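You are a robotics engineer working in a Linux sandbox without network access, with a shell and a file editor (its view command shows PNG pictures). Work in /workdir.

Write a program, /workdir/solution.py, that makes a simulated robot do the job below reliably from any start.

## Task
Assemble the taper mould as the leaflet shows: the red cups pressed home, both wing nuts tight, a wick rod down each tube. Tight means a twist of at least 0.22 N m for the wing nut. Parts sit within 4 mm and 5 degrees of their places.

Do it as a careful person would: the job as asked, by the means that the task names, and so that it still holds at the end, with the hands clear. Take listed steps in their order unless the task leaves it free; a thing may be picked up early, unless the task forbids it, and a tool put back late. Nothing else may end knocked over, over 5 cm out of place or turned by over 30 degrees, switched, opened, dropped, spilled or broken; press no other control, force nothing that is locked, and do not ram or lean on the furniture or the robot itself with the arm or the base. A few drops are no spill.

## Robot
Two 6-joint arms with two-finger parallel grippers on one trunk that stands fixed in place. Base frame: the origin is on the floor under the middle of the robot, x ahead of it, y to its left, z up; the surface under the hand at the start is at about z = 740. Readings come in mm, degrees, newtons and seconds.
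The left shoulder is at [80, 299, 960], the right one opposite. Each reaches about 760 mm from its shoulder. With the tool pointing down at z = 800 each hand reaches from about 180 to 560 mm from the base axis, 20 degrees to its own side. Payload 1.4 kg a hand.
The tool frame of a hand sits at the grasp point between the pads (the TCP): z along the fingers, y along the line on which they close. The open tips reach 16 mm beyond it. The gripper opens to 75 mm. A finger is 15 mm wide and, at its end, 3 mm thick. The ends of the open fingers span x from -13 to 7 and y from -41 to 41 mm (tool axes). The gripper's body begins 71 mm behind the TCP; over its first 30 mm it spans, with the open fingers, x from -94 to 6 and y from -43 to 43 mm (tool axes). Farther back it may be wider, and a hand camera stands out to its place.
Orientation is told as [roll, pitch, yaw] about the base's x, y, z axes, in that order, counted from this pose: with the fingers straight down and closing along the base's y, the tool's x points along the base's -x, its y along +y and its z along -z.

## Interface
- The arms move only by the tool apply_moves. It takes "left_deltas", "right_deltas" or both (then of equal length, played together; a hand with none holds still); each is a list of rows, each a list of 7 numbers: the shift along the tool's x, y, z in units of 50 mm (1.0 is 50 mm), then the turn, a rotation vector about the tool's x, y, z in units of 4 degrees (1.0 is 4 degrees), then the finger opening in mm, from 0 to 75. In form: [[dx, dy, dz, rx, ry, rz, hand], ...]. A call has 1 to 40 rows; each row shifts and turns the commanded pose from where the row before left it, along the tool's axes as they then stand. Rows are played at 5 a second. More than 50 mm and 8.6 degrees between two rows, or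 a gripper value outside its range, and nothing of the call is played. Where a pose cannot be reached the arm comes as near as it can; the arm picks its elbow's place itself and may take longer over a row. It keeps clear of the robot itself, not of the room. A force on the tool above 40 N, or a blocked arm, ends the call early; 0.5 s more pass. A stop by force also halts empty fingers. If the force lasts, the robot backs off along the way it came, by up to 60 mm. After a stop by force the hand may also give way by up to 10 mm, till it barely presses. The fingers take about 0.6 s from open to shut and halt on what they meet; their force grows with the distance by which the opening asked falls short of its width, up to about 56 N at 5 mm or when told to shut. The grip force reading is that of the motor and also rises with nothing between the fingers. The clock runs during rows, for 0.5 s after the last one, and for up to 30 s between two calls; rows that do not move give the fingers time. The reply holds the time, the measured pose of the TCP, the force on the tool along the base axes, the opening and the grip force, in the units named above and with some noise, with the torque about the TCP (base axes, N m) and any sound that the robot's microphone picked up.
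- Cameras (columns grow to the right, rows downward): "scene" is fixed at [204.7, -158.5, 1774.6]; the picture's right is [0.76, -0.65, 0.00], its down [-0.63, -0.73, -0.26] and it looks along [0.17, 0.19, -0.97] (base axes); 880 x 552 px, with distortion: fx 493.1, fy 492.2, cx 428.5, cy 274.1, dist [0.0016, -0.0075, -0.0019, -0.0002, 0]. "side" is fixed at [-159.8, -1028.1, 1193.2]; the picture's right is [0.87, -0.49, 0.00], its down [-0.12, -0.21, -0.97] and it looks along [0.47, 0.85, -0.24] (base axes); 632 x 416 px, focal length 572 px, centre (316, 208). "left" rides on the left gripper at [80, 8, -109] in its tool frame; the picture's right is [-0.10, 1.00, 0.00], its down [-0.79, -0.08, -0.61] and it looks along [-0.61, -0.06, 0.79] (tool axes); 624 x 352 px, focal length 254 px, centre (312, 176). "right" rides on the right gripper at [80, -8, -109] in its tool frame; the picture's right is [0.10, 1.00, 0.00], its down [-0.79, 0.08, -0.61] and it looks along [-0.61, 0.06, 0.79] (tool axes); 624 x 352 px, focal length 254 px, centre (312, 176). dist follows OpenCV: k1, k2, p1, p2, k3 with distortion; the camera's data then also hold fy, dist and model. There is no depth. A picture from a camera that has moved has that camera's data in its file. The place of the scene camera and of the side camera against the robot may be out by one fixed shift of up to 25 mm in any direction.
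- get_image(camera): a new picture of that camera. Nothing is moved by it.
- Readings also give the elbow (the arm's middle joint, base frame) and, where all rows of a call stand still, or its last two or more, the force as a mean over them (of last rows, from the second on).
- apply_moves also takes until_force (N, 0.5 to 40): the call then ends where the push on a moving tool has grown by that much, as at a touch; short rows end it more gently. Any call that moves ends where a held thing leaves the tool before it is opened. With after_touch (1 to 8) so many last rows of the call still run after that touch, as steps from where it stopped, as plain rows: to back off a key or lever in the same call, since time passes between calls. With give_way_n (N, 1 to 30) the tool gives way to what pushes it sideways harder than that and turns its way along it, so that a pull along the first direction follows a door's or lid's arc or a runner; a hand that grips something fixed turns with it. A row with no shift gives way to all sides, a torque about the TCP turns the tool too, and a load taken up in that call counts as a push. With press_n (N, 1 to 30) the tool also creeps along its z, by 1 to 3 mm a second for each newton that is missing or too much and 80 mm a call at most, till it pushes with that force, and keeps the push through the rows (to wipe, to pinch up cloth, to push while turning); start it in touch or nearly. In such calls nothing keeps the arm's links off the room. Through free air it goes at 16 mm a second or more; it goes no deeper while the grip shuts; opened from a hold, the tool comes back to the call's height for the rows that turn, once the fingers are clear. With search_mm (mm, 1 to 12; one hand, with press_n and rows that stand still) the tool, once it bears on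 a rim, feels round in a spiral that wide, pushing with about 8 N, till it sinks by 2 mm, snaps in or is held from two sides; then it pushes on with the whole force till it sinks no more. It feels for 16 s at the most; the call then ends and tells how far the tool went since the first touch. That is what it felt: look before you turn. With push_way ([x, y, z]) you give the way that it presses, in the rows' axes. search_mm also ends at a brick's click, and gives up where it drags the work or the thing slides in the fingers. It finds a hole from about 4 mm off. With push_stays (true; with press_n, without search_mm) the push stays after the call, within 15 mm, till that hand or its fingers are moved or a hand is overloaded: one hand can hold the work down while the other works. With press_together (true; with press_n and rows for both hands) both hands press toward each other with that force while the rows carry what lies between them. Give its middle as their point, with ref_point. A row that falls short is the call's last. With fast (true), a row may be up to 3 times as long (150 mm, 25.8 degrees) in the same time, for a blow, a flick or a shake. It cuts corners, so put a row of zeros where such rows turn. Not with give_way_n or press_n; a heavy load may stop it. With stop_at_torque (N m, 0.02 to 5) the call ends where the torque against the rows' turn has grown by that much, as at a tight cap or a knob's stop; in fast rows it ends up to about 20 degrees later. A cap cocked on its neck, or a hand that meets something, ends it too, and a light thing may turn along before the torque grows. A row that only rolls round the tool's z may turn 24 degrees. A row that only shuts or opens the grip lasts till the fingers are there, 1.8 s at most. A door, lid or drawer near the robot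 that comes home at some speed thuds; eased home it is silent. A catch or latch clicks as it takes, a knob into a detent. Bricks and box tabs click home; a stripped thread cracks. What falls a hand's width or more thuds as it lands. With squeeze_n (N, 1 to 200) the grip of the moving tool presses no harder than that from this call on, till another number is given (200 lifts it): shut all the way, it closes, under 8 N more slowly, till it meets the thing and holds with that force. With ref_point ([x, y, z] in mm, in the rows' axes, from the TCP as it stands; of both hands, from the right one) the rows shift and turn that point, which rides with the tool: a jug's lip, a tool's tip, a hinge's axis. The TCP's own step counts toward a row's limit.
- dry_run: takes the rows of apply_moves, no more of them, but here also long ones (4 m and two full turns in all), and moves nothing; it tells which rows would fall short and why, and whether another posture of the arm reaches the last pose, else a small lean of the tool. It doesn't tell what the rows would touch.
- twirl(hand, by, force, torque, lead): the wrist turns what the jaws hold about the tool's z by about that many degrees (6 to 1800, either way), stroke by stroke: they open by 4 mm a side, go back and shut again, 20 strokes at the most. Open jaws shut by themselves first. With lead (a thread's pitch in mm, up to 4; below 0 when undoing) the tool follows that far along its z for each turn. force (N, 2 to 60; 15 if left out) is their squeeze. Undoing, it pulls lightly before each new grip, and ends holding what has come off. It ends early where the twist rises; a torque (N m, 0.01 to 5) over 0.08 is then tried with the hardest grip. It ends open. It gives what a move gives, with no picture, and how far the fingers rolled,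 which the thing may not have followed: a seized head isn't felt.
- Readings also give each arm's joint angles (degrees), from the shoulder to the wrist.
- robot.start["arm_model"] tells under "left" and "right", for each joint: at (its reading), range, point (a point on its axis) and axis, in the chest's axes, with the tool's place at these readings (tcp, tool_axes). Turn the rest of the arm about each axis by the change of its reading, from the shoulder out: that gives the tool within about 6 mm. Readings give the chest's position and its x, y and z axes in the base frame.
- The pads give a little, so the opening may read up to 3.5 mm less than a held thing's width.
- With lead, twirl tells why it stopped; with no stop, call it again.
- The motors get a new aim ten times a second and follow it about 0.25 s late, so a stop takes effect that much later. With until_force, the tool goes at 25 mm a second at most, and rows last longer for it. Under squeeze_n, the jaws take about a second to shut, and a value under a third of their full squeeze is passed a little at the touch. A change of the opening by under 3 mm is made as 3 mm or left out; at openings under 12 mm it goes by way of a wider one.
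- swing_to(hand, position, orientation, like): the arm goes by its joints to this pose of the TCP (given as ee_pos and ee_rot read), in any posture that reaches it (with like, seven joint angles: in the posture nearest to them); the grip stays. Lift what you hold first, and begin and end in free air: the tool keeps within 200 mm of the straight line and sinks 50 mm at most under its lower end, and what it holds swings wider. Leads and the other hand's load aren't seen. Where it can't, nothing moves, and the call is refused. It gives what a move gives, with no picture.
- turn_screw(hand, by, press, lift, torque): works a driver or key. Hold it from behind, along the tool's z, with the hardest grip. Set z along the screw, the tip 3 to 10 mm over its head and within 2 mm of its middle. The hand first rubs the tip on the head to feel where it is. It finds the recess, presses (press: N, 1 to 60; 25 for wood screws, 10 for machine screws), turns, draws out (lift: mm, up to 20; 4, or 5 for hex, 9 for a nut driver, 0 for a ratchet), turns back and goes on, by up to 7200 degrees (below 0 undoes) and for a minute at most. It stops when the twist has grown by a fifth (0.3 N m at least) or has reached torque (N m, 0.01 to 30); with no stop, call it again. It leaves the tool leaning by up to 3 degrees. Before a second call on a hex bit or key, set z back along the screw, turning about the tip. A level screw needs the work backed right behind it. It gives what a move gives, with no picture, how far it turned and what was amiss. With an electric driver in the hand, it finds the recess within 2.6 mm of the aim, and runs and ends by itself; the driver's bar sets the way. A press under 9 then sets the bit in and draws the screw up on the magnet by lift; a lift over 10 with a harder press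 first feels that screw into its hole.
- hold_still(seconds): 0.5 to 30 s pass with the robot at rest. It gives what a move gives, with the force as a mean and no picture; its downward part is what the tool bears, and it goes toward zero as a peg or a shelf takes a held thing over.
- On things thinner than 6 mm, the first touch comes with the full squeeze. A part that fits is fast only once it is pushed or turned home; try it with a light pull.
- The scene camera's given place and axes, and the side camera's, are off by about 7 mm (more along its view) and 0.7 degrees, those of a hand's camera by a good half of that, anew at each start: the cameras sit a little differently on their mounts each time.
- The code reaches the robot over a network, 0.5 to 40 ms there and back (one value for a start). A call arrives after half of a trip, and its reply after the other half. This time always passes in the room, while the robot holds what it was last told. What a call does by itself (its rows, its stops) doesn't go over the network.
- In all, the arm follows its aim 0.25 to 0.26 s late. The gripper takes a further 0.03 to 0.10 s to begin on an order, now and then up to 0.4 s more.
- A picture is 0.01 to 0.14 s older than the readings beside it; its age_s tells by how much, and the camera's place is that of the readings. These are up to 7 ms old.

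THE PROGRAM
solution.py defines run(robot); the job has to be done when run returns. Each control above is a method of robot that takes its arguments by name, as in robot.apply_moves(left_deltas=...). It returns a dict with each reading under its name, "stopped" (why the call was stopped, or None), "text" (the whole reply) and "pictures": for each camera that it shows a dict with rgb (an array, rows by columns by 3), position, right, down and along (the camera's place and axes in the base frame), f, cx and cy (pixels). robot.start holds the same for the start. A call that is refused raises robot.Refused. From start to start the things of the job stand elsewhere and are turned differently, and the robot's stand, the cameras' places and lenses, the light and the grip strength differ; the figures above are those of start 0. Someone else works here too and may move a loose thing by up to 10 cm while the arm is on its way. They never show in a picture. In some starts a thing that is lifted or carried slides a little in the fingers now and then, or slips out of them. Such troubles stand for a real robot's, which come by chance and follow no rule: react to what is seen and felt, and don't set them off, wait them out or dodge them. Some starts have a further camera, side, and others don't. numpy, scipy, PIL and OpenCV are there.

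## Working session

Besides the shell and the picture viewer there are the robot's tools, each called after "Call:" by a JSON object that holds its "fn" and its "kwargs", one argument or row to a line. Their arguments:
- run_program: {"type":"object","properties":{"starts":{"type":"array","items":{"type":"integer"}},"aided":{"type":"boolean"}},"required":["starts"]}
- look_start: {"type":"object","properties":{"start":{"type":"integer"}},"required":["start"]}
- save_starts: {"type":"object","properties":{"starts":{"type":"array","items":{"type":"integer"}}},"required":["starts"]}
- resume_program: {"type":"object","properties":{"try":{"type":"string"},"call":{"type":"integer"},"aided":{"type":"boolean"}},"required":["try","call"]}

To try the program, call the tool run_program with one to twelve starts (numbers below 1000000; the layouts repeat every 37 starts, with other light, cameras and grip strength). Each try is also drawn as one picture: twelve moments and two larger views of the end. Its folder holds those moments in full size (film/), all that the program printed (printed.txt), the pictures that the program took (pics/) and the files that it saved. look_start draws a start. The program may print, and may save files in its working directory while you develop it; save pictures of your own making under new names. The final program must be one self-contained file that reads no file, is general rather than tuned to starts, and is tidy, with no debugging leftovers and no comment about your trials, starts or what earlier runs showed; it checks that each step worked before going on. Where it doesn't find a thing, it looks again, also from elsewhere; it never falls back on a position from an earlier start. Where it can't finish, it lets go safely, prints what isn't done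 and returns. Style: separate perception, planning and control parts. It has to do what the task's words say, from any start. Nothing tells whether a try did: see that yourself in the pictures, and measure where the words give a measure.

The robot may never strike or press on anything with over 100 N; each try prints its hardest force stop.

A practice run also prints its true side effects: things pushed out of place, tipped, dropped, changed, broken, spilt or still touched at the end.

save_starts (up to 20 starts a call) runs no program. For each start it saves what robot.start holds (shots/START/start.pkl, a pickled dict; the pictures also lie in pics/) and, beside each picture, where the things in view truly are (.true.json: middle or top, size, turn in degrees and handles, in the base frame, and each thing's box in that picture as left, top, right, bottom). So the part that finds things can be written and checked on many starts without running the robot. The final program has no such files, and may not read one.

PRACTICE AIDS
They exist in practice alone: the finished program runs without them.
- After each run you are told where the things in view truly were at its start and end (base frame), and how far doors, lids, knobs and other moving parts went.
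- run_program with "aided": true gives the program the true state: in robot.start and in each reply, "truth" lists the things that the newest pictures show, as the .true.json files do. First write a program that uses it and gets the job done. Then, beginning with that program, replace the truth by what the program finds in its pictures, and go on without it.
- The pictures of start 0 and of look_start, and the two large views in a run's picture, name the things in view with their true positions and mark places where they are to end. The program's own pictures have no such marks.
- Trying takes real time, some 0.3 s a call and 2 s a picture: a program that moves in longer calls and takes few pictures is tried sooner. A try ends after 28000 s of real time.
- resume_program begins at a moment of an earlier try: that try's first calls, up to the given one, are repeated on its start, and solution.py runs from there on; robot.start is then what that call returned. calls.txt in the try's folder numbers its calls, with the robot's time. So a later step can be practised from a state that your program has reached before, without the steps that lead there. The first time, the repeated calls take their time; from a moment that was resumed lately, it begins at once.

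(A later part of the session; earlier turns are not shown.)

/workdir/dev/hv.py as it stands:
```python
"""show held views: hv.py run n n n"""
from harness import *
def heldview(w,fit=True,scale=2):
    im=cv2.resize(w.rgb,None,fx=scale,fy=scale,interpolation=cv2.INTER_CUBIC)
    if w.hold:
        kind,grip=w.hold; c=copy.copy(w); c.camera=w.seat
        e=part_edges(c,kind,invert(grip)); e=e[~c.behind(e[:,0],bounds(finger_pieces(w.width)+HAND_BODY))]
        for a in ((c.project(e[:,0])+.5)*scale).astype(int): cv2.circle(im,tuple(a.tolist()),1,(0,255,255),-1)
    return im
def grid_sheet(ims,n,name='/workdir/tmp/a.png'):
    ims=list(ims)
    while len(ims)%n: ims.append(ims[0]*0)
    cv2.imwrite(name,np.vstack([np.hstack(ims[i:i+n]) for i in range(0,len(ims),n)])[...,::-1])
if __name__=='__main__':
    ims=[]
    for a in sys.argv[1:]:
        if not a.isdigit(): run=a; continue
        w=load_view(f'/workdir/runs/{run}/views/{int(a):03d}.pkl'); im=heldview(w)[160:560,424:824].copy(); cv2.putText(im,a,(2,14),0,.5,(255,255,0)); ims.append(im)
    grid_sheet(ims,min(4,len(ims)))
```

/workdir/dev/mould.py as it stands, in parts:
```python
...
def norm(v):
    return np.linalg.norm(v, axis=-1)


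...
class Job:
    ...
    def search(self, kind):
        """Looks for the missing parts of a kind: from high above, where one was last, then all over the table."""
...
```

```bash
cd /workdir/dev; grep "look" ../runs/034_start128/log.txt | sed -n '/1199/,/1413/p' | cut -c1-200 | head -16; echo; grep "look" ../runs/034_start143/log.txt | sed -n '/look7[4-9]\|look8[0-3]/p' | cut -c1-200; echo;  grep "look" ../runs/034_start139/log.txt | sed -n '/look12[5-9]\|look13[0-3]/p' | cut -c1-200
```

```text
 564 1199   look124 l 126/144 s2 m[-0.2  0.  -0.5] cpu0.5 hf 32/114 s1 d[ 0.6  0.3  0.1  0.4 -0.2 -0.3] held tube [  0.2 -26.2 828. ] tilt 1 err [ 0.2 -0.2  2. ] ttilt 0 tyaw 150 n=01124
 567 1204   look125 l 123/160 s1 m[ 0.3 -0.  -0.1] cpu0.5 hf 45/114 s3 d[ 0.2  0.1  2.1  0.3  0.4 -0.1] held tube [  3.  -22.7 856.2] tilt 1 err [-0.   0.3  1.2] ttilt 0 tyaw 150 n=01124
 576 1230   look126 l 128/143 s5 m[-0.5 -0.1 -0.5] cpu0.5 hf 34/114 s2 d[ 0.9  0.2  0.8  0.5 -0.6 -0.4] held tube [  1.2 -25.9 828.5] tilt 1 err [1.2 1.1 1.5] ttilt 1 tyaw 149 n=01124
 579 1235   look127 l 123/162 s4 m[ 0.4 -0.1  0.5] cpu0.5 hf 44/114 s3 d[ 0.6  0.1  1.7  0.3  0.9 -0.1] held tube [  3.8 -23.3 855.6] tilt 0 err [-0.2 -1.3  0.6] ttilt 2 tyaw 150 n=01124
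 593 1290   look128 l 127/165 s0 m[-0.  -0.1 -0. ] cpu0.5 hf 47/113 s7 d[ 0.4 -0.8 -0.4  1.7  1.4 -1.4] held tube [ -0.2 -24.3 836.1] tilt 1 err [ 1.8 -6.3 -2.9] ttilt 16 tyaw 151 n=01124
 596 1295   look129 l 123/162 s2 m[ 0.3 -0.   0.2] cpu0.5 hf 37/113 s1 d[-0.5  0.2  0.3 -0.4  0.6  0.4] held tube [  4.1 -23.4 856.4] tilt 0 err [ 2.1 -7.4 -3.6] ttilt 16 tyaw 152 n=01124
 617 1351   look130 l 111/126 s10 m[-1.1 -0.2  0.1] cpu0.4 hf 45/118 s4 d[-1.2 -0.6 -1.3 -0.2  0.8  0.2] held tube [-10.2 -16.4 814.8] tilt 3 err [ 3.8 -7.4 -5.2] ttilt 26 tyaw 152 n=01124
 620 1356   look131 l 121/158 s5 m[ 0.2 -0.1  0.6] cpu0.6 hf 39/115 s5 d[-2.2  0.5 -0.2 -0.8 -0.6  0.7] held tube [  3.4 -24.6 856.6] tilt 1 err [  2.4 -11.6  -5.4] ttilt 26 tyaw 154 n=01124
 629 1381   look132 l 128/142 s6 m[-0.8 -0.2 -0.2] cpu0.5 hf 14/116 s2 d[-1.  -0.5 -1.1  0.1 -0.2 -0.1] held tube [ -1.1 -25.7 827.1] tilt 1 err [ 3.9 -9.7 -4.9] ttilt 26 tyaw 153 n=01124
 632 1386   look133 l 120/158 s2 m[ 0.4  0.  -0.2] cpu0.5 hf 44/115 s6 d[-2.4  0.5  0.3 -0.8 -1.   0.8] held tube [  3.3 -23.6 860. ] tilt 1 err [  2.3 -11.6  -6. ] ttilt 27 tyaw 154 n=01124
 638 1398   look134 l 126/135 s1 m[-0.1 -0.1  0.1] cpu0.5 hf 13/117 s3 d[ 0.3 -0.9 -0.4  0.6  0.4 -0.5] held tube [ -3.4 -26.4 824.1] tilt 1 err [  2.6 -10.4  -5.9] ttilt 27 tyaw 153 n=01124
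 647 1414   look135 l 121/164 s9 m[-0.9 -0.5  0.1] cpu0.3 n=01124
 650 1426   look136 r 150/195 s2 m[ 0.4 -0.   0.2] cpu0.2 n=01124
 655 1442   look137 l 38/54 s2 m[-0.1  0.5 -0.2] cpu0.3 n=01124
 659 1447   look138 l 38/54 s1 m[-0.   0.2  0.1] cpu0.3 n=01124
 663 1452   look139 l 38/54 s2 m[0.2 0.1 0.4] cpu0.3 n=01124

 298  615   look74 l 122/147 s3 m[ 0.1 -0.   0.4] cpu0.4 hf 52/61 s10 d[-1.9 -0.   2.6 -0.   0.1  0. ] held tube [ -2.7  31.6 879.2] tilt 0 err [0.3 0.6 0.2] ttilt 0 tyaw -113 n=02124
 304  626   look75 l 124/146 s2 m[-0.1 -0.2 -0.1] cpu0.5 hf 37/113 s0 d[-0.1  0.   0.6  0.3 -0.3 -0.1] held tube [  0.2  26.2 846.6] tilt 0 err [0.2 0.2 0.6] ttilt 0 tyaw -113 n=02124
 309  636   look76 l 129/155 s3 m[0.4 0.3 0.2] cpu0.5 hf 42/113 s1 d[-0.1  0.   0.8  0.3 -0.5 -0.2] held tube [ -1.2  26.4 842.9] tilt 0 err [-0.2 -0.6 -0.1] ttilt 0 tyaw -113 n=02124
 311  638   look77 l 128/151 s1 m[ 0.1  0.2 -0.1] cpu0.5 hf 42/113 s1 d[ 0.1  0.1  0.6  0.4 -0.7 -0.2] held tube [ -1.3  26.9 847.6] tilt 0 err [-0.3 -0.1  0.6] ttilt 0 tyaw -113 n=02124
 325  694   look78 l 130/155 s1 m[0.3 0.1 0.1] cpu0.3 hf 53/112 s5 d[ 1.7 -0.1 -0.2  0.4  3.  -0.3] held tube [ -2.7  25.5 838.3] tilt 1 err [ 3.3  0.5 -2.7] ttilt 8 tyaw -108 n=02124
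 328  698   look79 l 95/143 s8 m[-0.4 -0.7 -0.3] cpu0.5 hf 42/112 s6 d[ 1.7 -0.2 -0.2  0.6  3.5 -0.4] held tube [  1.4  28.7 854. ] tilt 0 err [ 4.4  1.7 -3. ] ttilt 8 tyaw -107 n=02124
 376  822   look80 l 126/149 s1 m[-0.1 -0.1 -0.2] cpu0.5 hf 44/112 s3 d[-0.7  0.1 -1.4 -0.4  1.7  0.2] held tube [ -0.5  25.6 838.4] tilt 1 err [ 5.5  0.6 -4.6] ttilt 14 tyaw -106 n=02124
 379  828   look81 l 116/139 s1 m[-0.1  0.1 -0. ] cpu0.4 hf 29/113 s1 d[-0.4 -0.2 -0.8  0.2  0.6 -0.1] held tube [  0.5  26.1 855.4] tilt 1 err [ 5.5  0.1 -4.6] ttilt 13 tyaw -106 n=02124
 392  877   look82 l 117/145 s3 m[-0.  -0.3  0.3] cpu0.5 hf 41/113 s1 d[ 0.1  0.  -0.8 -0.4  1.4  0.2] held tube [  2.1  22.7 833.2] tilt 1 err [ 6.1  0.7 -5.8] ttilt 13 tyaw -106 n=02124
 395  882   look83 l 128/157 s3 m[-0.2 -0.4  0.2] cpu0.5 hf 32/113 s1 d[ 0.2 -0.2 -0.8  0.2  1.7 -0.1] held tube [ -2.6  25.8 848.3] tilt 0 err [ 5.4  0.8 -5.7] ttilt 15 tyaw -106 n=02124

 542 1175   look125 r 225/230 s1 m[ 0.1  0.  -0.1] cpu0.3 hf 64/64 s7 d[-2.2  0.1  2.   0.2 -1.8  0.2] held tube [ -1.4  24.7 847.9] tilt 0 err [ 0.6 -0.3 -1.1] ttilt 0 tyaw 14 n=00124
 548 1187   look126 r 202/204 s2 m[ 0.3 -0.2 -0.2] cpu0.3 hf 64/64 s7 d[-2.3  0.1  2.1  0.2 -1.8  0.2] held tube [ -0.2  25.8 825.3] tilt 1 err [-0.2 -0.2 -0.7] ttilt 0 tyaw 14 n=00124
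 551 1191   look127 r 224/228 s0 m[-0.1 -0.1 -0.1] cpu0.3 hf 64/64 s7 d[-2.2  0.1  2.   0.2 -1.8  0.2] held tube [ -0.5  27.7 847.7] tilt 0 err [ 0.5  0.7 -1.3] ttilt 1 tyaw 15 n=00124
 562 1237   look128 r 213/215 s1 m[-0.   0.2 -0.1] cpu0.3 hf 58/64 s10 d[0. 0. 0. 0. 0. 0.] held tube [  2.4  27.5 833.1] tilt 3 err [ 3.4 -2.5 -4.9] ttilt 7 tyaw 15 n=00124
 565 1242   look129 r 223/237 s0 m[0.1 0.1 0. ] cpu0.2 hf 64/64 s2 d[-1.2  0.   0.2  0.  -1.7  0. ] held tube [ -0.9  24.8 851.7] tilt 0 err [ 3.1 -2.2 -5.3] ttilt 4 tyaw 15 n=00124
 616 1373   look130 r 214/228 s2 m[-0.1  0.2 -0.3] cpu0.4 hf 13/64 s1 d[-0.3 -0.2  0.7 -0.3 -0.8 -0.3] held tube [  1.1  25.  839.7] tilt 1 err [ 6.1 -4.  -7.3] ttilt 18 tyaw 17 n=00124
 619 1376   look131 r 220/234 s2 m[-0.1  0.2 -0.2] cpu0.5 hf 9/64 s1 d[ 0.3 -0.2  0.5 -0.3 -1.5 -0.3] held tube [  0.5  24.6 848.2] tilt 0 err [ 6.5 -4.4 -7.8] ttilt 18 tyaw 16 n=00124
 630 1414   look132 r 194/203 s3 m[-0.2  0.1 -0.5] cpu0.5 hf 10/64 s1 d[ 0.5 -0.1  0.5 -0.2 -1.5 -0.2] held tube [  3.6  28.1 831.7] tilt 1 err [ 6.6 -4.9 -7.3] ttilt 18 tyaw 17 n=00124
 633 1418   look133 r 220/236 s1 m[-0.1  0.  -0.1] cpu0.4 hf 3/64 s0 d[ 0.3 -0.1  0.2 -0.1 -0.8 -0.1] held tube [ -0.1  27.1 850.3] tilt 0 err [ 6.9 -3.9 -7.7] ttilt 19 tyaw 17 n=00124
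```

```bash
cd /workdir/dev; python3 hv.py 034_start128 125 129 131 034_start143 77 79 81 034_start139 127 131
```

```text
(no output)
```

View /workdir/tmp/a.png

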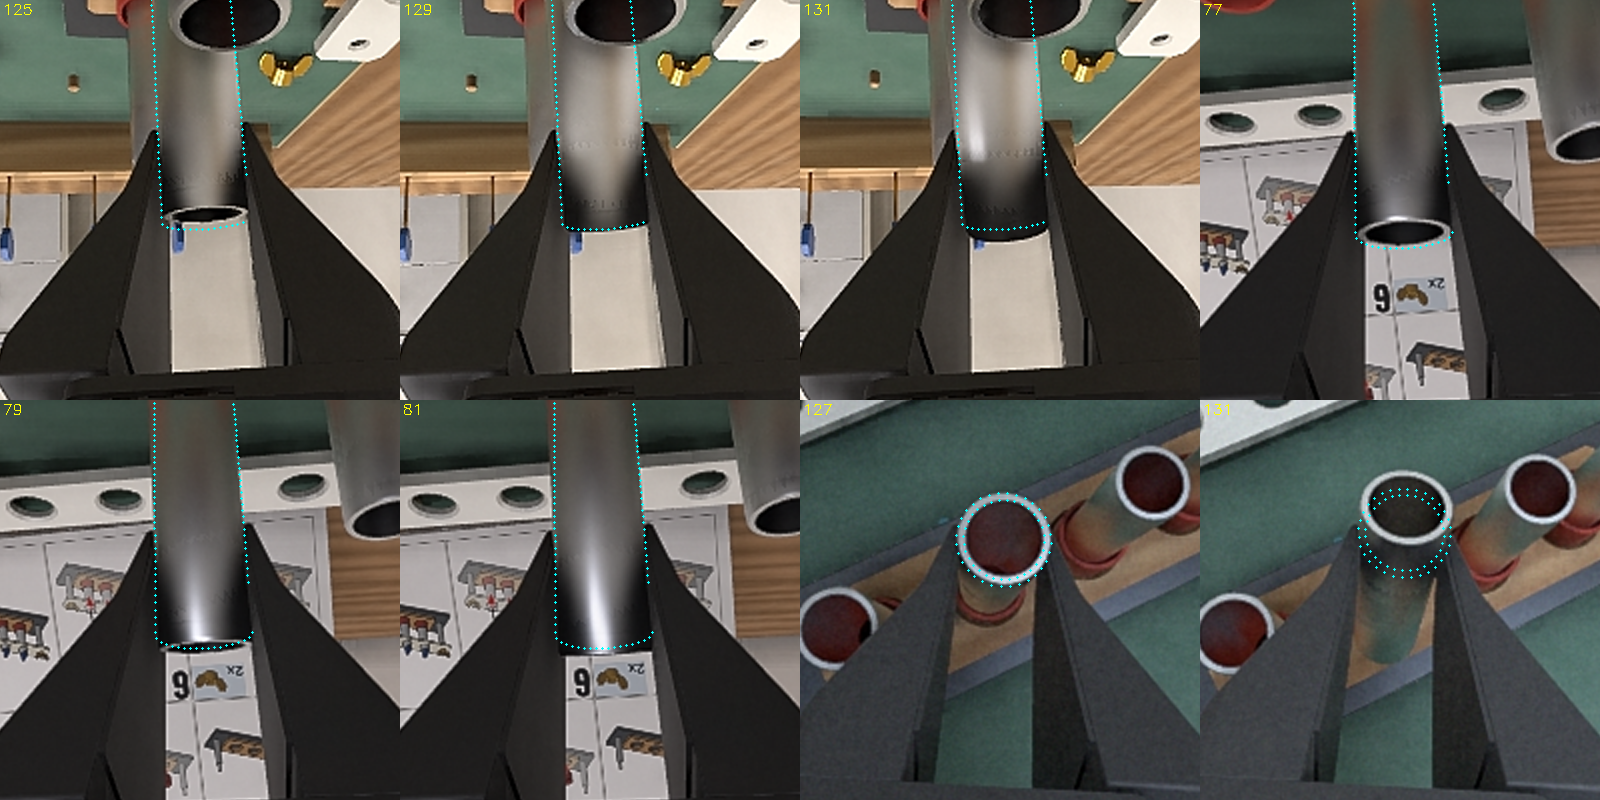

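```bash
cd /workdir; cat dev/src/g_workspace.py
```

```text
# ======================================================================================================
# Perception: what is known of the table
# ======================================================================================================

SEATED = 0.6  # the share of its outline that a rod or a nut shows at least when it sits right
MOST_ROD_TURN = 3.5 * DEG
ON_THE_THREAD = np.outer(np.linspace(THREAD_END - THREAD_START, 0, 4), EZ)
ON_THE_RIM = 6.5 * heading(np.arange(8) * np.pi / 4) + 7.3 * EZ


class Interrupted(Exception):
    """A step didn't go as planned."""


class Workspace:
    """The parts that lie about or sit in the mould, kept up to date from every picture."""

    def __init__(self, board, random):
        self.random, self.platform = random, carry(invert(board), PLATFORM)
        self.parts, self.held, self.leaflet, self.views, self.mat_colours = [], None, None, [], {}
        self.lost = {kind: MAT_TOP * EZ for kind in KINDS}  # where to begin a search that is due
        self.sought = None  # the kind that is being searched for

    def loose(self, kind):
        return [part for part in self.parts if part.kind is kind and part.place is None]

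    def mounted(self, kind):
        return {part.place: part for part in self.parts if part.kind is kind and part.place is not None}

    def slack(self):
        return [part for part in self.parts if part.slack]

    def free_places(self, kind):
        return [place for place in range(kind.count) if place not in self.mounted(kind)]

    def missing(self, kind):
        return sum(part.kind is kind and not part.doubtful for part in self.parts + [self.held] if part) < kind.count

    def lose(self, part):
        self.lost[part.kind] = part.middle
        if part in self.parts:
            self.parts.remove(part)

    def pieces(self, but=None):
        return [piece for part in self.parts if part is not but for piece in part.pieces]

    def pieces_in_mould(self):
        return [piece for part in self.parts if part.place is not None for piece in part.pieces]

    def screens(self, but=None):
        return np.r_[FIXED_SCREENS, bounds(self.pieces(but), -1)]

    def prepare(self, view, camera):
        """Readies a view for judging colours. Tells whether that worked."""
        colour = mat_colour(view)
        view.mat_colour = self.mat_colours[camera] = self.mat_colours.get(camera) if colour is None else colour
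        if view.mat_colour is not None and self.leaflet is None:
            self.leaflet = find_leaflet(view)
        view.hide((self.leaflet or []) + [self.platform], 4)
        return view.mat_colour is not None

    def disturb(self, part):
        """Forgets the pictures so far, as a part may have moved since."""
        self.views, part.views, part.sharp = [], [], False

    def take_in(self, view):
        """Drops the parts that a new view belies, and adds those that it shows besides."""
        self.views = self.views[-15:] + [view]
        for part in [part for part in self.parts if part.place is None]:
            share, quality = evidence(view, part, self.screens(part))
            if share > 0.5 and quality < 0.5 and outline_share(view, part, self.screens(part)) > 0.36:
                quality = 0.5
            closest = all(view.scale(part.middle) > 1.2 * other.scale(part.middle) for other in part.views)
            if share > 0.6 and quality < (0.5 if closest else 0.4 if view.scale(part.middle) > 1.1 else 0.15):
                self.lose(part)
            elif share > 0.5 and quality > 0.4:
                self._add_view(part, view)
        self._find_mounted(view)
        self._consider(Part(PLATE, resting_plate()), view)
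        for frame in standing_rods(view):
            self._consider(Part(ROD, frame), view)
        for kind in KINDS:
            if self._expects(kind):
                self._seek(kind, view)
        for frame in standing_tubes(view):
            self._consider(Part(TUBE, frame), view)

    def _expects(self, kind):
        """Whether a further part of a kind may lie about. One that seems to be known may yet prove a mistake."""
        held = self.held is not None and self.held.kind is kind
        return self.missing(kind) if kind is PLATE else len(self.mounted(kind)) + held < kind.count

    def _seek(self, kind, view):
        tried, area = [], SEARCH_AREA if kind is self.sought else WORK_AREA
        for _ in range(10):
            known = self.pieces() + POSTS + [BASE, BLOCK] * (kind in (TUBE, PLATE))
            fresh = [pixel for pixel in blobs(view, kind, known, area) if all(norm(pixel - old) > 3 for old in tried)]
            if not fresh:
                return
            tried.append(fresh[0])
            frame = search_pose(kind, [view], pos(view.camera), view.ray(fresh[0]), self.screens(), self.random)
            self._consider(Part(kind, frame), view)

    def _consider(self, part, view):
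        if not self._expects(part.kind) or any(norm(other.middle - part.middle) < 20 for other in self.parts):
            return
        share, quality = evidence(view, part, self.screens())
        if share > 0.35 and quality > 0.5:
            for other in self.views:
                share, quality = evidence(other, part, self.screens())
                if other is view or (share > 0.5 and quality > 0.4):
                    self._add_view(part, other)
            turn_top_up(part)
            self.parts.append(part)

    @staticmethod
    def _add_view(part, view):
        """Keeps the three views that tell most: close ones, and those from other sides."""
        left, part.views, part.sharp = part.views + [view], [], False
        while left and len(part.views) < 3:
            def worth(candidate):
                apart = [angle_between(pos(candidate.camera) - part.middle, pos(kept.camera) - part.middle)
                         for kept in part.views]
                return candidate.scale(part.middle) * (0.4 + min(apart + [0.6]))
            part.views.append(left.pop(int(np.argmax([worth(candidate) for candidate in left]))))

    def _fit_seated(self, part, seats, views):
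        """The best fit of a nut or a rod at any turn and at one of these offsets from its place."""
        screens, points = self.screens(part), pos(PLACES[part.kind][part.place]) + seats
        frames = pose(about(EZ, np.arange(0, 180, 5) * DEG)[:, None], points).reshape(-1, 4, 4)
        scores = sum(Patch(view, part.kind, part.middle, screens).scores(frames) for view in views)
        doubt = spread((0.6, 0.6, 1.5), (1, 1, 5))
        return fit_part(Part(part.kind, part.frame, views), frames[np.argsort(-scores)[:12]], doubt, screens)

    def _shown_in_place(self, part, view):
        """How much of a mounted part a view should show, and how well its colour and its outline do show there.

        Takes note of how a nut or a rod is turned, how high a nut stands, and where a rod has caught on the rim.
        """
        if part.kind in (NUT, ROD) and view.shows(part.middle):
            place, views = pos(PLACES[part.kind][part.place]), part.views[-2:] + [view]
            if part.kind is NUT:
                fit = self._fit_seated(part, ON_THE_THREAD, [view])
                place = np.r_[place[:2], np.clip(pos(fit.frame)[2], THREAD_END, THREAD_START)]
            else:
                fit, caught = (self._fit_seated(part, seats, views) for seats in (np.zeros((1, 3)), ON_THE_RIM))
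                if caught.share > fit.share + 0.1:
                    fit, place = caught, pos(caught.frame)
                part.views, part.sharp = views, True
            part.frame = pose(about(EZ, yaw_of(fit.frame)), place)
        return *evidence(view, part, self.screens(part)), outline_share(view, part, self.screens(part))

    def confirm(self, part, view):
        """Checks in a view that a part sits in its place, and that the flag of a rod stands crosswise."""
        part.checked = False
        share, quality, outline = (0, 0, 0) if view is None else self._shown_in_place(part, view)
        if share > 0.3:
            if quality < 0.2 and outline < 0.3:
                self.lose(part)
                raise Interrupted(f"the {part.kind.name} isn't in its place")
            turned = part.kind is ROD and part.fast and abs(np.sin(yaw_of(part.frame))) > np.sin(MOST_ROD_TURN)
            caught = part.kind is ROD and norm(pos(part.frame) - pos(PLACES[ROD][part.place])) > 3
            loose = part.kind is ROD or (part.kind is NUT and pos(part.frame)[2] > THREAD_START - 3)
            part.checked = not (turned or caught or (loose and outline < SEATED))
            part.doubts = 0 if part.checked else part.doubts + 1

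    def _find_mounted(self, view):
        """Looks in their places for missing parts of the kind whose turn it is."""
        for kind in [kind for kind in ORDER if self.free_places(kind)][:1]:
            for place in self.free_places(kind):
                part = Part(kind, PLACES[kind][place], place=place, checked=True)
                if (self.missing(kind) or kind is ROD) and view.shows(part.middle) and view.scale(part.middle) > 0.7:
                    if min(self._shown_in_place(part, view)) > 0.55:
                        self.parts.append(part)

    def sharpen(self, part):
        """Finds a loose part's pose as well as its views allow."""
        kind, screens, before = part.kind, self.screens(part), part.frame
        if part.sharp or not part.views or part not in self.parts:
            return
        if stands(part, ROD):
            starts, doubt = [pose(swing(axis_of(before), EZ) @ rot(before), pos(before))], spread(2, (0.2, 0.2, 10))
        else:
            starts = [before] if stands(part, TUBE) or kind is PLATE else self._likely_poses(part, screens)
            resting = unrest(kind, starts[0]) < {NUT: 0, ROD: 3.5}.get(kind, 9) * DEG
            starts = [lowered(kind, levelled(kind, starts[0]))] if resting else starts
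            doubt = spread((3, 3, 0.3), (0.2, 0.2, 8)) if resting else spread((2, 2, 1.5), 8)
        if kind is TUBE and not stands(part, TUBE):
            starts = [fit_lying_tube(part, starts + [before], screens)]
        fit = fit_part(part, [aligned(kind, start, before) for start in starts], doubt, screens)
        part.frame, part.sharp, part.clarity = aligned(kind, fit.frame, before), True, fit.found / max(fit.sought, 30)
        if kind is CUP:
            turn_top_up(part)
        self.parts = [other for other in self.parts
                      if other is part or other not in self.loose(kind) or other.overlap(part) < 0.3]

    def clearest(self, kind):
        """The loose parts of a kind, their poses sharpened. Of too many, the least clear ones are left out."""
        for part in self.loose(kind):
            self.sharpen(part)
        return sorted(self.loose(kind), key=lambda part: -part.clarity)[:len(self.free_places(kind))]

    def _likely_poses(self, part, screens):
        """The pose that suits the colours best; for a nut, also the best one for each way that it can rest."""
        eye = pos(part.views[0].camera)
        return [search_pose(part.kind, part.views, eye, part.middle - eye, screens, self.random, rests)
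                for rests in [None] + [NUT.rests[:1], NUT.rests[1:2], NUT.rests[2:]] * (part.kind is NUT)]
```

```bash
cd /workdir; cat runs/0{28,29,30,34}_*/log.txt | grep "confirm cup" | python3 -c "
import sys,re,numpy as np
R=[]
for l in sys.stdin:
    m=re.search(r'ev ([-\d.]+) ([-\d.]+) ([-\d.]+).*err \[(.*?)\] ttilt (\d+)',l)
    if m: R.append([float(m[1]),float(m[2]),float(m[3]),*map(float,m[4].split()),int(m[5])])
    else: print(l[:150].strip())
R=np.array(R); print(len(R)); bad=(R[:,6]>4)|(np.linalg.norm(R[:,3:6],axis=1)>3)
np.set_printoptions(suppress=True,precision=2,linewidth=200)
print(R[bad]); g=R[~bad&(R[:,0]>.5)]; print(len(g),np.percentile(g[:,2],[0,1,5,10,25,50,75]),np.percentile(g[:,1],[0,1,5,10,25,50,75]))
"
```

```text
633 1434   confirm cup yaw 75 ev 1.00 0.00 0.00 cup [  0. -78. 782.] tilt 0
181
[[ 0.92  0.76  0.24  0.    0.   -5.   32.  ]
 [ 0.93  0.74  0.12 -1.    5.   -5.   59.  ]
 [ 1.    0.87  0.33  0.    0.   -5.   32.  ]
 [ 0.93  0.85  0.4   1.    0.   -6.   39.  ]]
177 [0.09 0.26 0.46 0.49 0.54 0.59 0.63] [0.67 0.72 0.76 0.8  0.85 0.91 0.94]
```

```bash
cd /workdir/dev; cat ed.py; cat src/i_plans.py
```

```text
def sub(p,*pairs):
    p=p if '/' in p else '/workdir/dev/src/'+p.replace('.py','')+'.py'
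    s=open(p).read()
    for a,b in zip(pairs[::2],pairs[1::2]):
        assert s.count(a)>=1,(p,a); s=s.replace(a,b,1)
    open(p,'w').write(s)
def between(p,a,b,new):
    p=p if '/' in p else '/workdir/dev/src/'+p.replace('.py','')+'.py'
    s=open(p).read(); i=s.index(a); j=len(s) if b is None else s.index(b,i+1); open(p,'w').write(s[:i]+new+s[j:])
# ======================================================================================================
# Planning: grips and moves
# ======================================================================================================

ENTRY = {CUP: 15.0, TUBE: 18.0, PLATE: 31.0, NUT: 16.0, ROD: 103.0}  # from where a part is lowered into its place
FINGER_ROOM, RELEASE_ROOM = 8.0, 5.0  # between each open finger and the part
ROOMS = ((FINGER_ROOM, 0.0), (FINGER_ROOM / 2, LAST_RESORT))  # for taking a part, with their costs
REGRIP_COST = 8.0
ROD_FALL = 6.0  # how far a rod may drop into its tube when it is let go
# For turning, a nut is held by its hub, with the tool tipped so that the wrist stays over the stud.
HUB_GRIP = pose(about(EY, -15 * DEG) @ FINGERS_DOWN, 1.5 * EZ) @ pose(position=(-1, 0, -13.5))
SWEEP, WING_ROOM = 95 * DEG, 52.0


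@dataclass
class Grips:
    """Ways to hold a part: the tool's poses in the part's frame, and how poor each is."""

    tools: np.ndarray
    costs: np.ndarray

    def __getitem__(self, chosen):
        return Grips(self.tools[chosen], self.costs[chosen])


def make_grips(*families):
    """Each family: the turns about the part's z, x and y, the points taken and the pads' points, with costs."""
    tools, costs = [], []
    for spin, skew, tilt_range, points, pads in families:
        tilts = np.arange(*tilt_range, 7.5) * DEG
        turned = about(EZ, spin * DEG) @ about(EX, skew * DEG) @ about(EY, tilts) @ FINGERS_DOWN
        for *point, point_cost in points:
            for x, z, pad_cost in pads:
                tools.append(pose(turned, point) @ pose(position=(-x, 0, -z)))
                costs += [point_cost + pad_cost + abs(skew) / 10] * len(turned)
    return Grips(np.concatenate(tools), np.array(costs))


ALL_ROUND = (-180, 180)
TIP_PADS = [(-1, 10, 0), (-0.5, 12, 0.6), (-7, 7.5, 0.3), (-6, 10, 1.0), (2.5, 12.5, 1.2)]
EDGE_PADS = [(4.3, 14.2, 2.5), (1, 13.8, 2), (-3.8, 12.4, 2)]  # for a flag that lies flat
PLATE_POINTS = [(x, 0, 0, (x / 75) ** 2) for x in range(-120, 121, 30)]
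# With one finger in a hole, a hand that has to lean far over still gets a good hold of the plate, by the web beside it.
PLATE_WEB = 14.0
WEB_POINTS = [(x, side * (22 - PLATE_WEB / 2), 0, 1 + (x / 50) ** 2) for x in SOCKETS for side in (1, -1)]
GRIPS = {
    CUP: make_grips((0, 0, ALL_ROUND, [(0, 0, 5, 0), (0, 0, 9, 0.3)], [(-1, 10, 0.2), (-3, 6, 0), (-1, 12.5, 1.5)])),
    TUBE: make_grips((0, 0, ALL_ROUND, [(0, 0, 25, 0), (0, 0, 8, 0.5)], [(-1, 9, 0.6), (-3, 3, 0), (-1, 12, 1.8)])),
    PLATE: make_grips(*[(0, skew, (-30, 31), PLATE_POINTS, [(-2, 7, 0.3), (-4, 1, 0)]) for skew in (0, 14, -14)],
                      (0, 0, (-30, 31), PLATE_POINTS, [(-1, 12, 1), (0, 13.3, 2)]),
                      *[(0, skew, (-30, 8), WEB_POINTS, [(-1.5, 8, 0), (-0.5, 10.5, 1)]) for skew in (26, -26)],
                      *[(0, skew, (-30, 8), WEB_POINTS, [(-1, 10.5, 2), (0, 12.5, 4)]) for skew in (0, 14, -14)]),
    NUT: make_grips((0, 0, ALL_ROUND, [(0, 0, 0.5, 0)], TIP_PADS[:2]),
                    (90, 0, ALL_ROUND, [(0, 0, 8.1, 1)], [(-2, 7, 0)])),
    ROD: make_grips((0, 0, ALL_ROUND, [(0, 0, 3, 0)], [(-1, 9, 0)]),
                    (90, 0, ALL_ROUND, [(0, 0, 0, 1)], TIP_PADS[:3] + EDGE_PADS)),
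}


def tool_attitudes(yaw, skew, tilt):
    """The tool's orientations for angles in degrees: its heading, then how it leans along its y and its x."""
    return about(EZ, yaw * DEG) @ about(EX, skew * DEG) @ about(EY, tilt * DEG) @ FINGERS_DOWN


def pinches(part, any_way):
    """Grips across a squat part or a rod's flag as it lies: along its x, or from any side."""
    yaw, skew, tilt = (grid(range(0, 360, 15), (0, -12, 12, -24, 24), range(-48, 49, 12)) if any_way
                       else grid((0, 180), [0], range(-48, 49, 4)))
    rotations = tool_attitudes(yaw + yaw_of(part.frame) / DEG + 90, skew, tilt)
    points, closing = carry(part.frame, part.kind.body), rotations[..., 1]
    spans = closing @ points.T
    ends = np.stack([np.exp((sign * spans - (sign * spans).max(1, keepdims=True)) / 0.7) for sign in (1, -1)], 1)
    contacts = ends @ points / ends.sum(-1, keepdims=True)
    opposed = angle_between(contacts[:, 0] - contacts[:, 1], closing) < 28 * DEG
    contacts = np.where(opposed[:, None, None], contacts, points.mean(0) if part.kind is ROD else part.middle)
    lowest = np.take_along_axis(contacts, contacts[..., 2:].argmin(1)[:, None], 1)[:, 0]
    lowest += closing * ((spans.max(1) + spans.min(1)) / 2 - (lowest * closing).sum(1))[:, None]
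    sideways = np.arange(-10, 11, 2.0)[:, None, None] * unit(np.cross(closing, EZ))
    tools = shifted(pose(rotations, lowest) @ pose(position=(2, 0, -7)), sideways)
    clearances = tip_clearance(tools, np.ptp(spans, axis=1) + 2 * FINGER_ROOM)
    tools = shifted(tools, np.maximum(1 - clearances, 0)[..., None] * EZ)
    edges = faces(FINGER_PAD[:, ::2])
    margins = -(carry(invert(tools), contacts)[..., ::2] @ edges[:, :2].T + edges[:, 2]).max(-1).max(-1)
    best = (np.minimum(margins, 4) - 0.01 * norm(sideways)).argmax(0), np.arange(len(yaw))
    costs = 3.0 * ~opposed + abs(np.sin(yaw * DEG)) + np.maximum(2.5 - margins[best], 0) ** 2 / 2
    off_wire = (abs(closing @ axis_of(part.frame)) < 0.8) | (part.kind is not ROD)
    return Grips(invert(part.frame) @ tools[best], costs)[(margins[best] > -0.5) & off_wire]


def tip_clearance(tools, openings):
    """How high the fingertips stay over the ground as they open this wide."""
    sides = (np.asarray(openings)[..., None] / 2 + 3) * np.array([-1, -0.5, 0.5, 1])
    points = (carry(tools, FINGER_PAD)[..., None, :, :] + sides[..., None, None] * tools[..., None, None, :3, 1])
    return (points[..., 2] - ground(points)).min((-1, -2))


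def widths(kind, tools):
    """How wide a part is between the fingers, for poses of the tool in its frame."""
    by_web = (kind is PLATE) & (abs(carry(tools, 10 * EZ)[..., 1]) > 9)
    return np.where(by_web, PLATE_WEB, np.ptp(tools[..., :3, 1] @ kind.body.T, axis=-1))


def displaced(grip, meant, actual):
    """The grip that results from another tool pose than was meant; the fingers centre the part and square it."""
    return grip @ nudged(np.eye(4), difference(invert(meant) @ actual, np.eye(4)) * (1, 0, 1, 0, 1, 0))


@dataclass
class Taking:
    """A plan to take a part, with the cost of all that follows from it."""

    cost: float = np.inf
    side: str = None
    part: Part = None
    tool: np.ndarray = None
    grip: np.ndarray = None  # the tool's pose in the part's frame once the fingers have shut
    room: float = FINGER_ROOM

    @property
    def opening(self):
        return widths(self.part.kind, invert(self.part.frame) @ self.tool) + 2 * self.room


@dataclass
class Putting:
    """A plan to put a held part into a place, or down somewhere; for good, or for a new grip."""

    cost: float = np.inf
    goal: np.ndarray = None
    place: int = None
    for_good: bool = False


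@dataclass
class Turning:
    """A plan to turn a nut. The hand rolls round an axis that leans toward its shoulder as far as it has to."""

    cost: float = np.inf
    side: str = None
    azimuth: float = 0.0
    lean: float = 0.0

    @property
    def attitude(self):
        return about(EZ, self.azimuth) @ about(EY, -self.lean)

    def tools(self, centre, rolls):
        return pose(self.attitude @ about(EZ, rolls), centre) @ HUB_GRIP

    def roll(self, tool):
        return yaw_of(self.attitude.T @ rot(tool @ invert(HUB_GRIP)))

    def first_roll(self, nut):
        """The roll farthest back at which the wings lie between the fingers."""
        return SWEEP - (SWEEP + self.azimuth - yaw_of(nut.frame)) % np.pi


def spins(kind, free=False):
    """The turns about a part's z that make no difference."""
    return pose(about(EZ, np.arange(0, 360, 15 if kind.round or free else 180) * DEG))


def lift_height(part):
    """How far a part has to be lifted straight up before it can be carried off."""
    if stands(part, ROD):
        return ENTRY[ROD] if abs(part.frame[1, 3]) < BASE[:, 1].max() else RACK[:, 2].max() - MAT_TOP + 7
    return 30.0


def cheapest(plans):
    return min(plans, key=lambda plan: plan.cost)


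class Planner:
    """Chooses the arm, the grip and the way of each move."""

    def __init__(self, workspace, models):
        self.workspace, self.models = workspace, models
        self.used_rests = []  # those of the part that is being worked on; none is used twice

    def obstacles(self, but=None):
        """All but one part. Once the guide plate is on, it and the tubes are as firm as a floor."""
        parts = [part for part in self.workspace.parts if part is not but]
        firm = [part for part in parts if part.place is not None and part.kind in (PLATE, TUBE)
                and self.workspace.mounted(PLATE)]
        room = [self.workspace.platform + np.sign(PLATFORM - PLATFORM.mean(0)) * 12] + (self.workspace.leaflet or [])
        return Obstacles([piece for part in parts if part not in firm for piece in part.pieces] + FIXTURES + room,
                         FLOORS + [part.pieces[0] for part in firm])

    def rate(self, side, tools, openings, rise, obstacles, costs, keep=3, target=None):
        """For a table of tool poses, the cheapest of each column that can be reached from straight above.

        The hand has to be clear of the obstacles whether open or shut, and of the target while it is open.
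        Gives the costs and the rows.
        """
        model, shape = self.models[side], tools.shape[:2]
        costs = np.where(slant(tools) < 62 * DEG, costs + np.zeros(shape), np.inf)
        live = np.isfinite(costs)
        ends = np.stack(model.solve(shifted(tools[live], np.array([0, rise])[:, None, None] * EZ), 1)[:2])
        costs[live] += strain(ends[:, 0]) + strain(ends[:, 1]) / 2 + ends[0, 0, :, 5] ** 2 / 5
        openings = openings + np.zeros(shape)
        checked = ~np.isfinite(costs) | (openings > WIDE_OPEN)
        costs[checked] = np.inf
        for _ in range(4):
            rank = np.argsort(np.argsort(np.where(checked, np.inf, costs), 0), 0)
            due = ~checked & (rank < keep) & (costs < np.where(checked, costs, np.inf).min(0) - 0.2)
            if due.any():
                way = shifted(tools[due], np.array([0, 0.4, 1])[:, None, None] * rise * EZ)
                joints = inverse(invert(model.shoulder()) @ way)[0]
                wide = arm_balls(model, joints, openings[due])
                shut = arm_balls(model, joints[:2], np.maximum(openings[due] - 2.3 * FINGER_ROOM, 0))
                gaps = obstacles.gaps(np.r_[wide, shut], at_work=True).min(0)
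                costs[due] += crowding(gaps if target is None else np.minimum(gaps, target.gaps(wide).min(0)))
                checked |= due
        costs[~checked] = np.inf
        return costs.min(0), costs.argmin(0)

    def takings(self, side, part, grips, obstacles):
        """The cost of taking a part with each grip, and the tool's poses for it.

        Either end of a lying tube may become its top. The fingers may come askew to the flag of a standing rod;
        they turn it as they shut.
        """
        kind, frame = part.kind, part.frame
        if kind.round and part.tilt > 3 * DEG:
            frame = pose(about(EZ, np.arctan2(frame[1, 2], frame[0, 2])) @ about(EY, part.tilt), pos(frame))
        turns = spins(kind, free=stands(part, ROD)) if grips is GRIPS[kind] else (invert(frame) @ part.frame)[None]
        if kind is TUBE and not stands(part, TUBE):
            turns = np.r_[turns, turns @ pose(about(EX, np.pi))]
        tools = (frame @ turns)[:, None] @ grips.tools
        skew = np.arcsin(abs(tools[..., 2, 1]).clip(0, 1))
        costs = np.where(skew < 40 * DEG, (skew / (25 * DEG)) ** 2 + (slant(tools) / (45 * DEG)) ** 2, np.inf)
        if stands(part, ROD):
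            askew = abs(turns[:, 1, :1]) * np.where(abs(grips.tools[:, 1, 1]) > 0.5, 1, 10)
            costs += np.where(askew < 0.8, 2 * askew ** 2, np.inf)
        sizes, best = widths(kind, turns[:, None] @ grips.tools), (np.full(len(grips.costs), np.inf), 0)
        target = None if kind is PLATE else Obstacles(part.pieces, [])
        for room, penalty in ROOMS:
            if best[0].min() > LAST_RESORT:
                rated = self.rate(side, tools, sizes + 2 * room, lift_height(part), obstacles,
                                  costs + grips.costs + penalty, target=target)
                best = np.minimum(best[0], rated[0]), np.where(rated[0] < best[0], rated[1], best[1])
        return best[0], tools[best[1], np.arange(len(grips.costs))]

    def fittings(self, side, kind, place, grips, obstacles):
        """The cost of putting a part into its place with each grip, and the part's poses for it."""
        goals = PLACES[kind][place] @ spins(kind, free=kind is NUT)
        tools = goals[:, None] @ grips.tools
        costs = (slant(tools) / (25 * DEG if kind in (CUP, NUT) else 35 * DEG)) ** 2
        costs += (norm(pos(grips.tools)[:, :2]) / 28) ** 2 * (kind is PLATE)
        costs[slant(tools) > (33 if kind is NUT else 53) * DEG] = np.inf
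        openings = widths(kind, grips.tools) + 2 * RELEASE_ROOM
        tools = shifted(tools, ROD_FALL * (kind is ROD) * EZ)
        costs, rows = self.rate(side, tools, openings, max(ENTRY[kind], 25), obstacles, costs)
        return costs, goals[rows]

    def spots(self, part):
        """Free places on the mat to put a part down at: some that both arms reach, and some handy for each."""
        x, y = grid(np.arange(-120, 141, 15.0), np.arange(-270, 281, 15.0))
        places = np.c_[x, y]
        boxes = bounds(self.workspace.pieces(part) + FIXTURES + [BASE] + RESTS)[..., :2]
        room = norm(np.maximum(boxes[:, 0] - places[:, None], places[:, None] - boxes[:, 1]).clip(0)).min(1)
        room = room - min(part.kind.radius, 25)
        costs = np.where(room > 8, 4 * np.maximum(1 - room / 45, 0) ** 2, np.inf)
        reaches = np.array([norm(places - pos(model.shoulder())[:2]) for model in self.models.values()])
        chosen = []
        for awkwardness in [reaches.max(0), abs(reaches[0] - 400), abs(reaches[1] - 400)] * 3:
            best = np.argmin(costs + awkwardness / 50)
            if np.isfinite(costs[best]):
                chosen.append(np.r_[places[best], MAT_TOP])
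                costs[norm(places - places[best]) < 40] = np.inf
        return chosen

    def has_room(self, part, frames):
        balls = np.pad(carry(frames, part.kind.wires), ((0, 0), (0, 0), (0, 1)))
        return Obstacles(self.workspace.pieces(part) + FIXTURES, []).gaps(balls) > 8

    def rests(self, part):
        """Groups of poses in which a part could wait for a new grip, the most useful first."""
        def free(frames):
            used = np.array(self.used_rests + [part.frame])[:, None]
            again = (norm(pos(frames) - pos(used)) < 20) & (angle_between(axis_of(frames), axis_of(used)) < 25 * DEG)
            return frames[self.has_room(part, frames) & ~again.any(0)]

        kind = part.kind
        if kind is ROD:
            yield [PLACES[ROD][place] for place in self.workspace.free_places(ROD)]
        spots = self.spots(part)
        for rotation in [swing(up, EZ) for up in kind.rests[:2]] * bool(spots):
            yaws = np.arange(12) * 150 if rotation[2, 2] < 0.99 else [0] if kind.round else (0, 90, 45, 135)
            frames = np.array([pose(about(EZ, yaw * DEG) @ rotation, spot) for spot in spots for yaw in yaws])
            frames = lowered(kind, shifted(frames, -rot(frames) @ kind.middle))
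            yield free(frames[(ground(carry(frames, kind.wires)) == MAT_TOP).all(1)])

    def settings(self, side, kind, rest, grips, obstacles):
        """The cost of putting a part down with each grip so that it comes to a rest, and its poses for it.

        A squat part may be let go tipped, and the plate on a long edge; they right themselves. A rod may wait in a
        tube turned in any way.
        """
        in_tube = stands(Part(kind, rest), ROD)
        turns = spins(kind, free=in_tube)
        frames, tips = (rest @ turns)[:, None], np.array([0, 10, 19, 26, 32, 37])[:, None, None] * DEG
        if kind in (TUBE, ROD) or (kind is CUP and axis_of(rest)[2] < 0.9):
            tips = tips[:1]
        tools = frames @ grips.tools
        tippings = unit(np.cross(axis_of(tools), -EZ)) * np.minimum(tips, slant(tools))[..., None]
        rotations = turn(tippings @ np.outer(rest[:3, 0], rest[:3, 0]) if kind is PLATE else tippings) @ rot(frames)
        positions = carry(rest, kind.middle) - rotations @ kind.middle
        positions[..., 2] = carry(rest, kind.vertices)[:, 2].min() - (rotations[..., 2, :] @ kind.vertices.T).min(-1)
        goals = pose(rotations, positions).reshape(-1, len(grips.costs), 4, 4)
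        tools = goals @ grips.tools
        costs = np.repeat((tips[:, 0] / (17 * DEG)) ** 2, len(turns), 0) + (slant(tools) / (45 * DEG)) ** 2
        openings = widths(kind, grips.tools) + 2 * RELEASE_ROOM
        falls = np.maximum(1 - tip_clearance(tools, openings), 0)
        goals = shifted(goals, falls[..., None] * EZ)
        tools = shifted(goals @ grips.tools, ROD_FALL * in_tube * EZ)
        costs = np.where((abs(tools[..., 2, 1]) < 0.6) & (falls < 8), costs + (falls / 2.5) ** 2, np.inf)
        costs, rows = self.rate(side, tools, openings, lift_height(Part(kind, rest)), obstacles, costs, keep=5)
        return costs, goals[rows, np.arange(len(rows))]

    def finishes(self, side, kind, grips, obstacles):
        """For each grip, the best way straight into a free place.

        Rods fill the tube farthest from the rack first. A tube that has drawn a cup out goes back to that socket.
        """
        parked = [place for place, part in self.workspace.mounted(kind).items()
                  if part.slack and (kind is ROD or part.doubts)]
        free = sorted(self.workspace.free_places(kind) + parked * (self.workspace.held is None))
        urgent = [place for place, cup in self.workspace.mounted(CUP).items() if cup.slack and place in free]
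        options = [(*self.fittings(side, kind, place, grips, obstacles), place)
                   for place in (free[-1:] if kind is ROD else urgent or free)]
        return [cheapest(Putting(costs[i], goals[i], place, True) for costs, goals, place in options)
                for i in range(len(grips.costs))]

    def prospect(self, part, obstacles, finish_costs):
        """The cost of going on with a part that waits somewhere, by the better arm."""
        pinched = part.kind is NUT and part.tilt > 30 * DEG
        grips = pinches(part, False) if pinched else GRIPS[part.kind]
        awry = slant(grips.tools) / DEG
        righting = np.where(awry < (86 if pinched else 76), 4 + (np.maximum(awry - 55, 0) / 12) ** 2, 2 * REGRIP_COST)
        righting += LAST_RESORT * (part.kind is ROD)
        return min((self.takings(side, part, grips, obstacles)[0]
                    + np.minimum(np.inf if pinched else finish_costs[side], REGRIP_COST + righting)).min()
                   for side in self.models)

    def detours(self, side, part, grips, obstacles, finish_costs):
        """For each grip, the best way to put a part down so that either arm can go on from there."""
        kind, best = part.kind, [Putting()] * len(grips.costs)
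        for rests in self.rests(part):
            found = 0
            for rest in rests:
                costs, goals = self.settings(side, kind, rest, grips, obstacles)
                if np.isfinite(costs).any():
                    waiting = Part(kind, rest)
                    prospect = min(self.prospect(waiting, obstacles, finish_costs), 2 * LAST_RESORT)
                    place = next((i for i, frame in enumerate(PLACES[kind]) if frame is rest), None)
                    best = [cheapest([old, Putting(REGRIP_COST + cost + prospect, goal, place)])
                            for old, cost, goal in zip(best, costs, goals)]
                    found += prospect < REGRIP_COST + (4 if axis_of(rest)[2] > 0.9 else 8)
                    if found > 2:
                        return best
            if found:
                break
        return best

    def finish_costs(self, kind, obstacles):
        """For each side and grip, the cost of getting a held part into its place; a rod may wait in a tube first."""
        costs, waits = {}, [PLACES[ROD][place] for place in self.workspace.free_places(ROD) if kind is ROD]
        for side in self.models:
            direct = [putting.cost for putting in self.finishes(side, kind, GRIPS[kind], obstacles)]
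            later = [REGRIP_COST + 2 + self.settings(side, kind, wait, GRIPS[kind], obstacles)[0] for wait in waits]
            costs[side] = np.min([direct] + later, 0)
        return costs

    def plan_taking(self, parts, sides=SIDES):
        """The best way to take one of these parts of a kind: for its place if that can be, else for a detour."""
        kind, obstacles = parts[0].kind, {part: self.obstacles(but=part) for part in parts}
        finish_costs, best = self.finish_costs(kind, obstacles[parts[0]]), Taking()
        for any_way in (False, True)[:1 if kind in (TUBE, PLATE) or stands(parts[0], ROD) else 2]:
            options = []
            for part in parts:
                grips = pinches(part, any_way) if any_way or (kind is NUT and part.tilt > 30 * DEG) else GRIPS[kind]
                options += [(side, part, grips, *self.takings(side, part, grips, obstacles[part]))
                            for side in sides if len(grips.costs)]
            for side, part, grips, costs, tools in options:
                if grips is GRIPS[kind]:
                    totals = costs + finish_costs[side]
                    i = totals.argmin()
                    best = cheapest([best, Taking(totals[i], side, part, tools[i], grips.tools[i])])
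            for side, part, grips, costs, tools in sorted(options, key=lambda option: option[3].min()):
                if best.cost > REGRIP_COST + costs.min() + 4:
                    chosen = np.argsort(costs)[:min(70, np.isfinite(costs).sum())]
                    detours = self.detours(side, part, grips[chosen], obstacles[part], finish_costs)
                    best = cheapest([best] + [Taking(costs[i] + detour.cost, side, part, tools[i], grips.tools[i])
                                              for i, detour in zip(chosen, detours)])
            if best.cost < LAST_RESORT:
                break
        return best

    def revised(self, plan):
        """A plan to take a part, made to fit what the latest picture shows of it."""
        part, before = plan.part, plan.part.frame
        if part not in self.workspace.parts:
            raise Interrupted("the part isn't where it was")
        self.workspace.sharpen(part)
        change, ideal = difference(part.frame, before), part.frame @ invert(before) @ plan.tool
        tools = np.stack([ideal, pose(rot(plan.tool), pos(ideal))])[int(stands(part, ROD)):]
        rooms, penalties = np.array(ROOMS).T[..., None]
        costs, rows = self.rate(plan.side, np.stack([tools, tools]), plan.opening + 2 * (rooms - plan.room),
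                                lift_height(part), self.obstacles(but=part), penalties)
        slight = norm(change[:3]) < 2.5 and norm(change[3:]) < 8 * DEG
        worse = costs.min() > LAST_RESORT * (1 + plan.cost // LAST_RESORT)
        if norm(change[:3]) > 15 or norm(change[3:]) > 15 * DEG or (worse and not slight):
            raise Interrupted("the part lies otherwise than it seemed")
        chosen = 0 if costs[0] < costs[-1] + 0.5 else -1
        plan.tool, plan.room = tools[chosen], rooms[rows[chosen], 0]
        plan.grip = displaced(plan.grip, ideal, plan.tool)
        return plan

    def plan_turning(self, nut):
        obstacles, centre, plans = self.obstacles(but=nut), pos(PLACES[NUT][nut.place]) - 3 * EZ, []
        for side, model in self.models.items():
            x, y, _ = centre - pos(model.shoulder())
            for lean in np.arange(0, 17, 2) * DEG:
                plan = Turning(0.0, side, np.arctan2(y, x), lean)
                tools = plan.tools(centre, np.linspace(-SWEEP, SWEEP, 13))
                plan.cost = self.rate(side, tools[None], WING_ROOM, 15, obstacles, (lean / (8 * DEG)) ** 2)[0].max()
                plans.append(plan)
        return cheapest(plans)

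    def viewpoint(self, point, poorness, screens, distances):
        """The side and the joints for a close look at a point; poorness rates the directions to the camera."""
        *angles, distance = grid(range(0, 360, 15), (-25, 0, 25), range(-45, 46, 15), distances)
        rotations, obstacles, best = tool_attitudes(*angles), self.obstacles(), (2 * LAST_RESORT, None, None)
        for side in SIDES:
            seat = self.models[side].seat()
            tools = pose(rotations, point) @ pose(position=-carry(seat, distance[:, None] * (0, -0.1, 1)))
            eyes = pos(tools @ seat)
            costs = poorness(unit(eyes - point)) + 20 * screened(point, eyes, screens) + distance / 50
            costs += np.where(pos(tools)[:, 2] > point[2] + 30, (slant(tools) / (45 * DEG)) ** 2, np.inf)
            cost, row = self.rate(side, tools[:, None], WIDE_OPEN, 10, obstacles, costs[:, None], keep=20)
            best = min(best, (cost[0], side, self.models[side].solve(tools[row[0]])[0]), key=lambda entry: entry[0])
        return best[1:]

    def plan_pressing(self, part):
        """The most upright way to grip a part that sits in its place."""
        plans, grips = [], GRIPS[part.kind]
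        for side in self.models:
            costs, tools = self.takings(side, part, grips, self.obstacles(but=part))
            costs += (slant(tools) / (15 * DEG)) ** 2
            plans.append(Taking(costs.min(), side, part, tools[costs.argmin()], grips.tools[costs.argmin()]))
        return cheapest(plans)

    def plan_putting(self, side, part, grip, handicap=0.0):
        """The best way on with a part that is held with this pose of the tool in its frame.

        The handicap counts against putting it straight into its place.
        """
        grips, obstacles = Grips(grip[None], np.zeros(1)), self.obstacles(but=part)
        plans = self.finishes(side, part.kind, grips, obstacles)
        plans[0].cost += handicap
        if plans[0].cost > REGRIP_COST + 4:
            plans += self.detours(side, part, grips, obstacles, self.finish_costs(part.kind, obstacles))
        return cheapest(plans)

    def plan_riddance(self, side, part, grip):
        """The last resort for a held part: to be let go over a free spot, so that it falls and topples least."""
        kind, spots = part.kind, np.array(self.spots(part))
        rotations = tool_attitudes(*grid(range(0, 360, 15), (-25, 0, 25), range(-45, 46, 15)))[:, None] @ rot(grip).T
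        goals = lowered(kind, pose(rotations, spots - rotations @ kind.middle).reshape(-1, 4, 4))
        opening = widths(kind, grip) + 2 * RELEASE_ROOM
        goals = shifted(goals, np.maximum(3 - tip_clearance(goals @ grip, opening), 0)[:, None] * EZ)
        costs = ((carry(goals, kind.middle)[:, 2] - MAT_TOP) / 4 + unrest(kind, goals) / (30 * DEG)
                 + (slant(goals @ grip) / (45 * DEG)) ** 2 + LAST_RESORT * ~self.has_room(part, goals))
        cost, row = self.rate(side, (goals @ grip)[:, None], opening, 30, self.obstacles(but=part), costs[:, None], 60)
        return Putting(cost[0], goals[row[0] if np.isfinite(cost[0]) else costs.argmin()])
```

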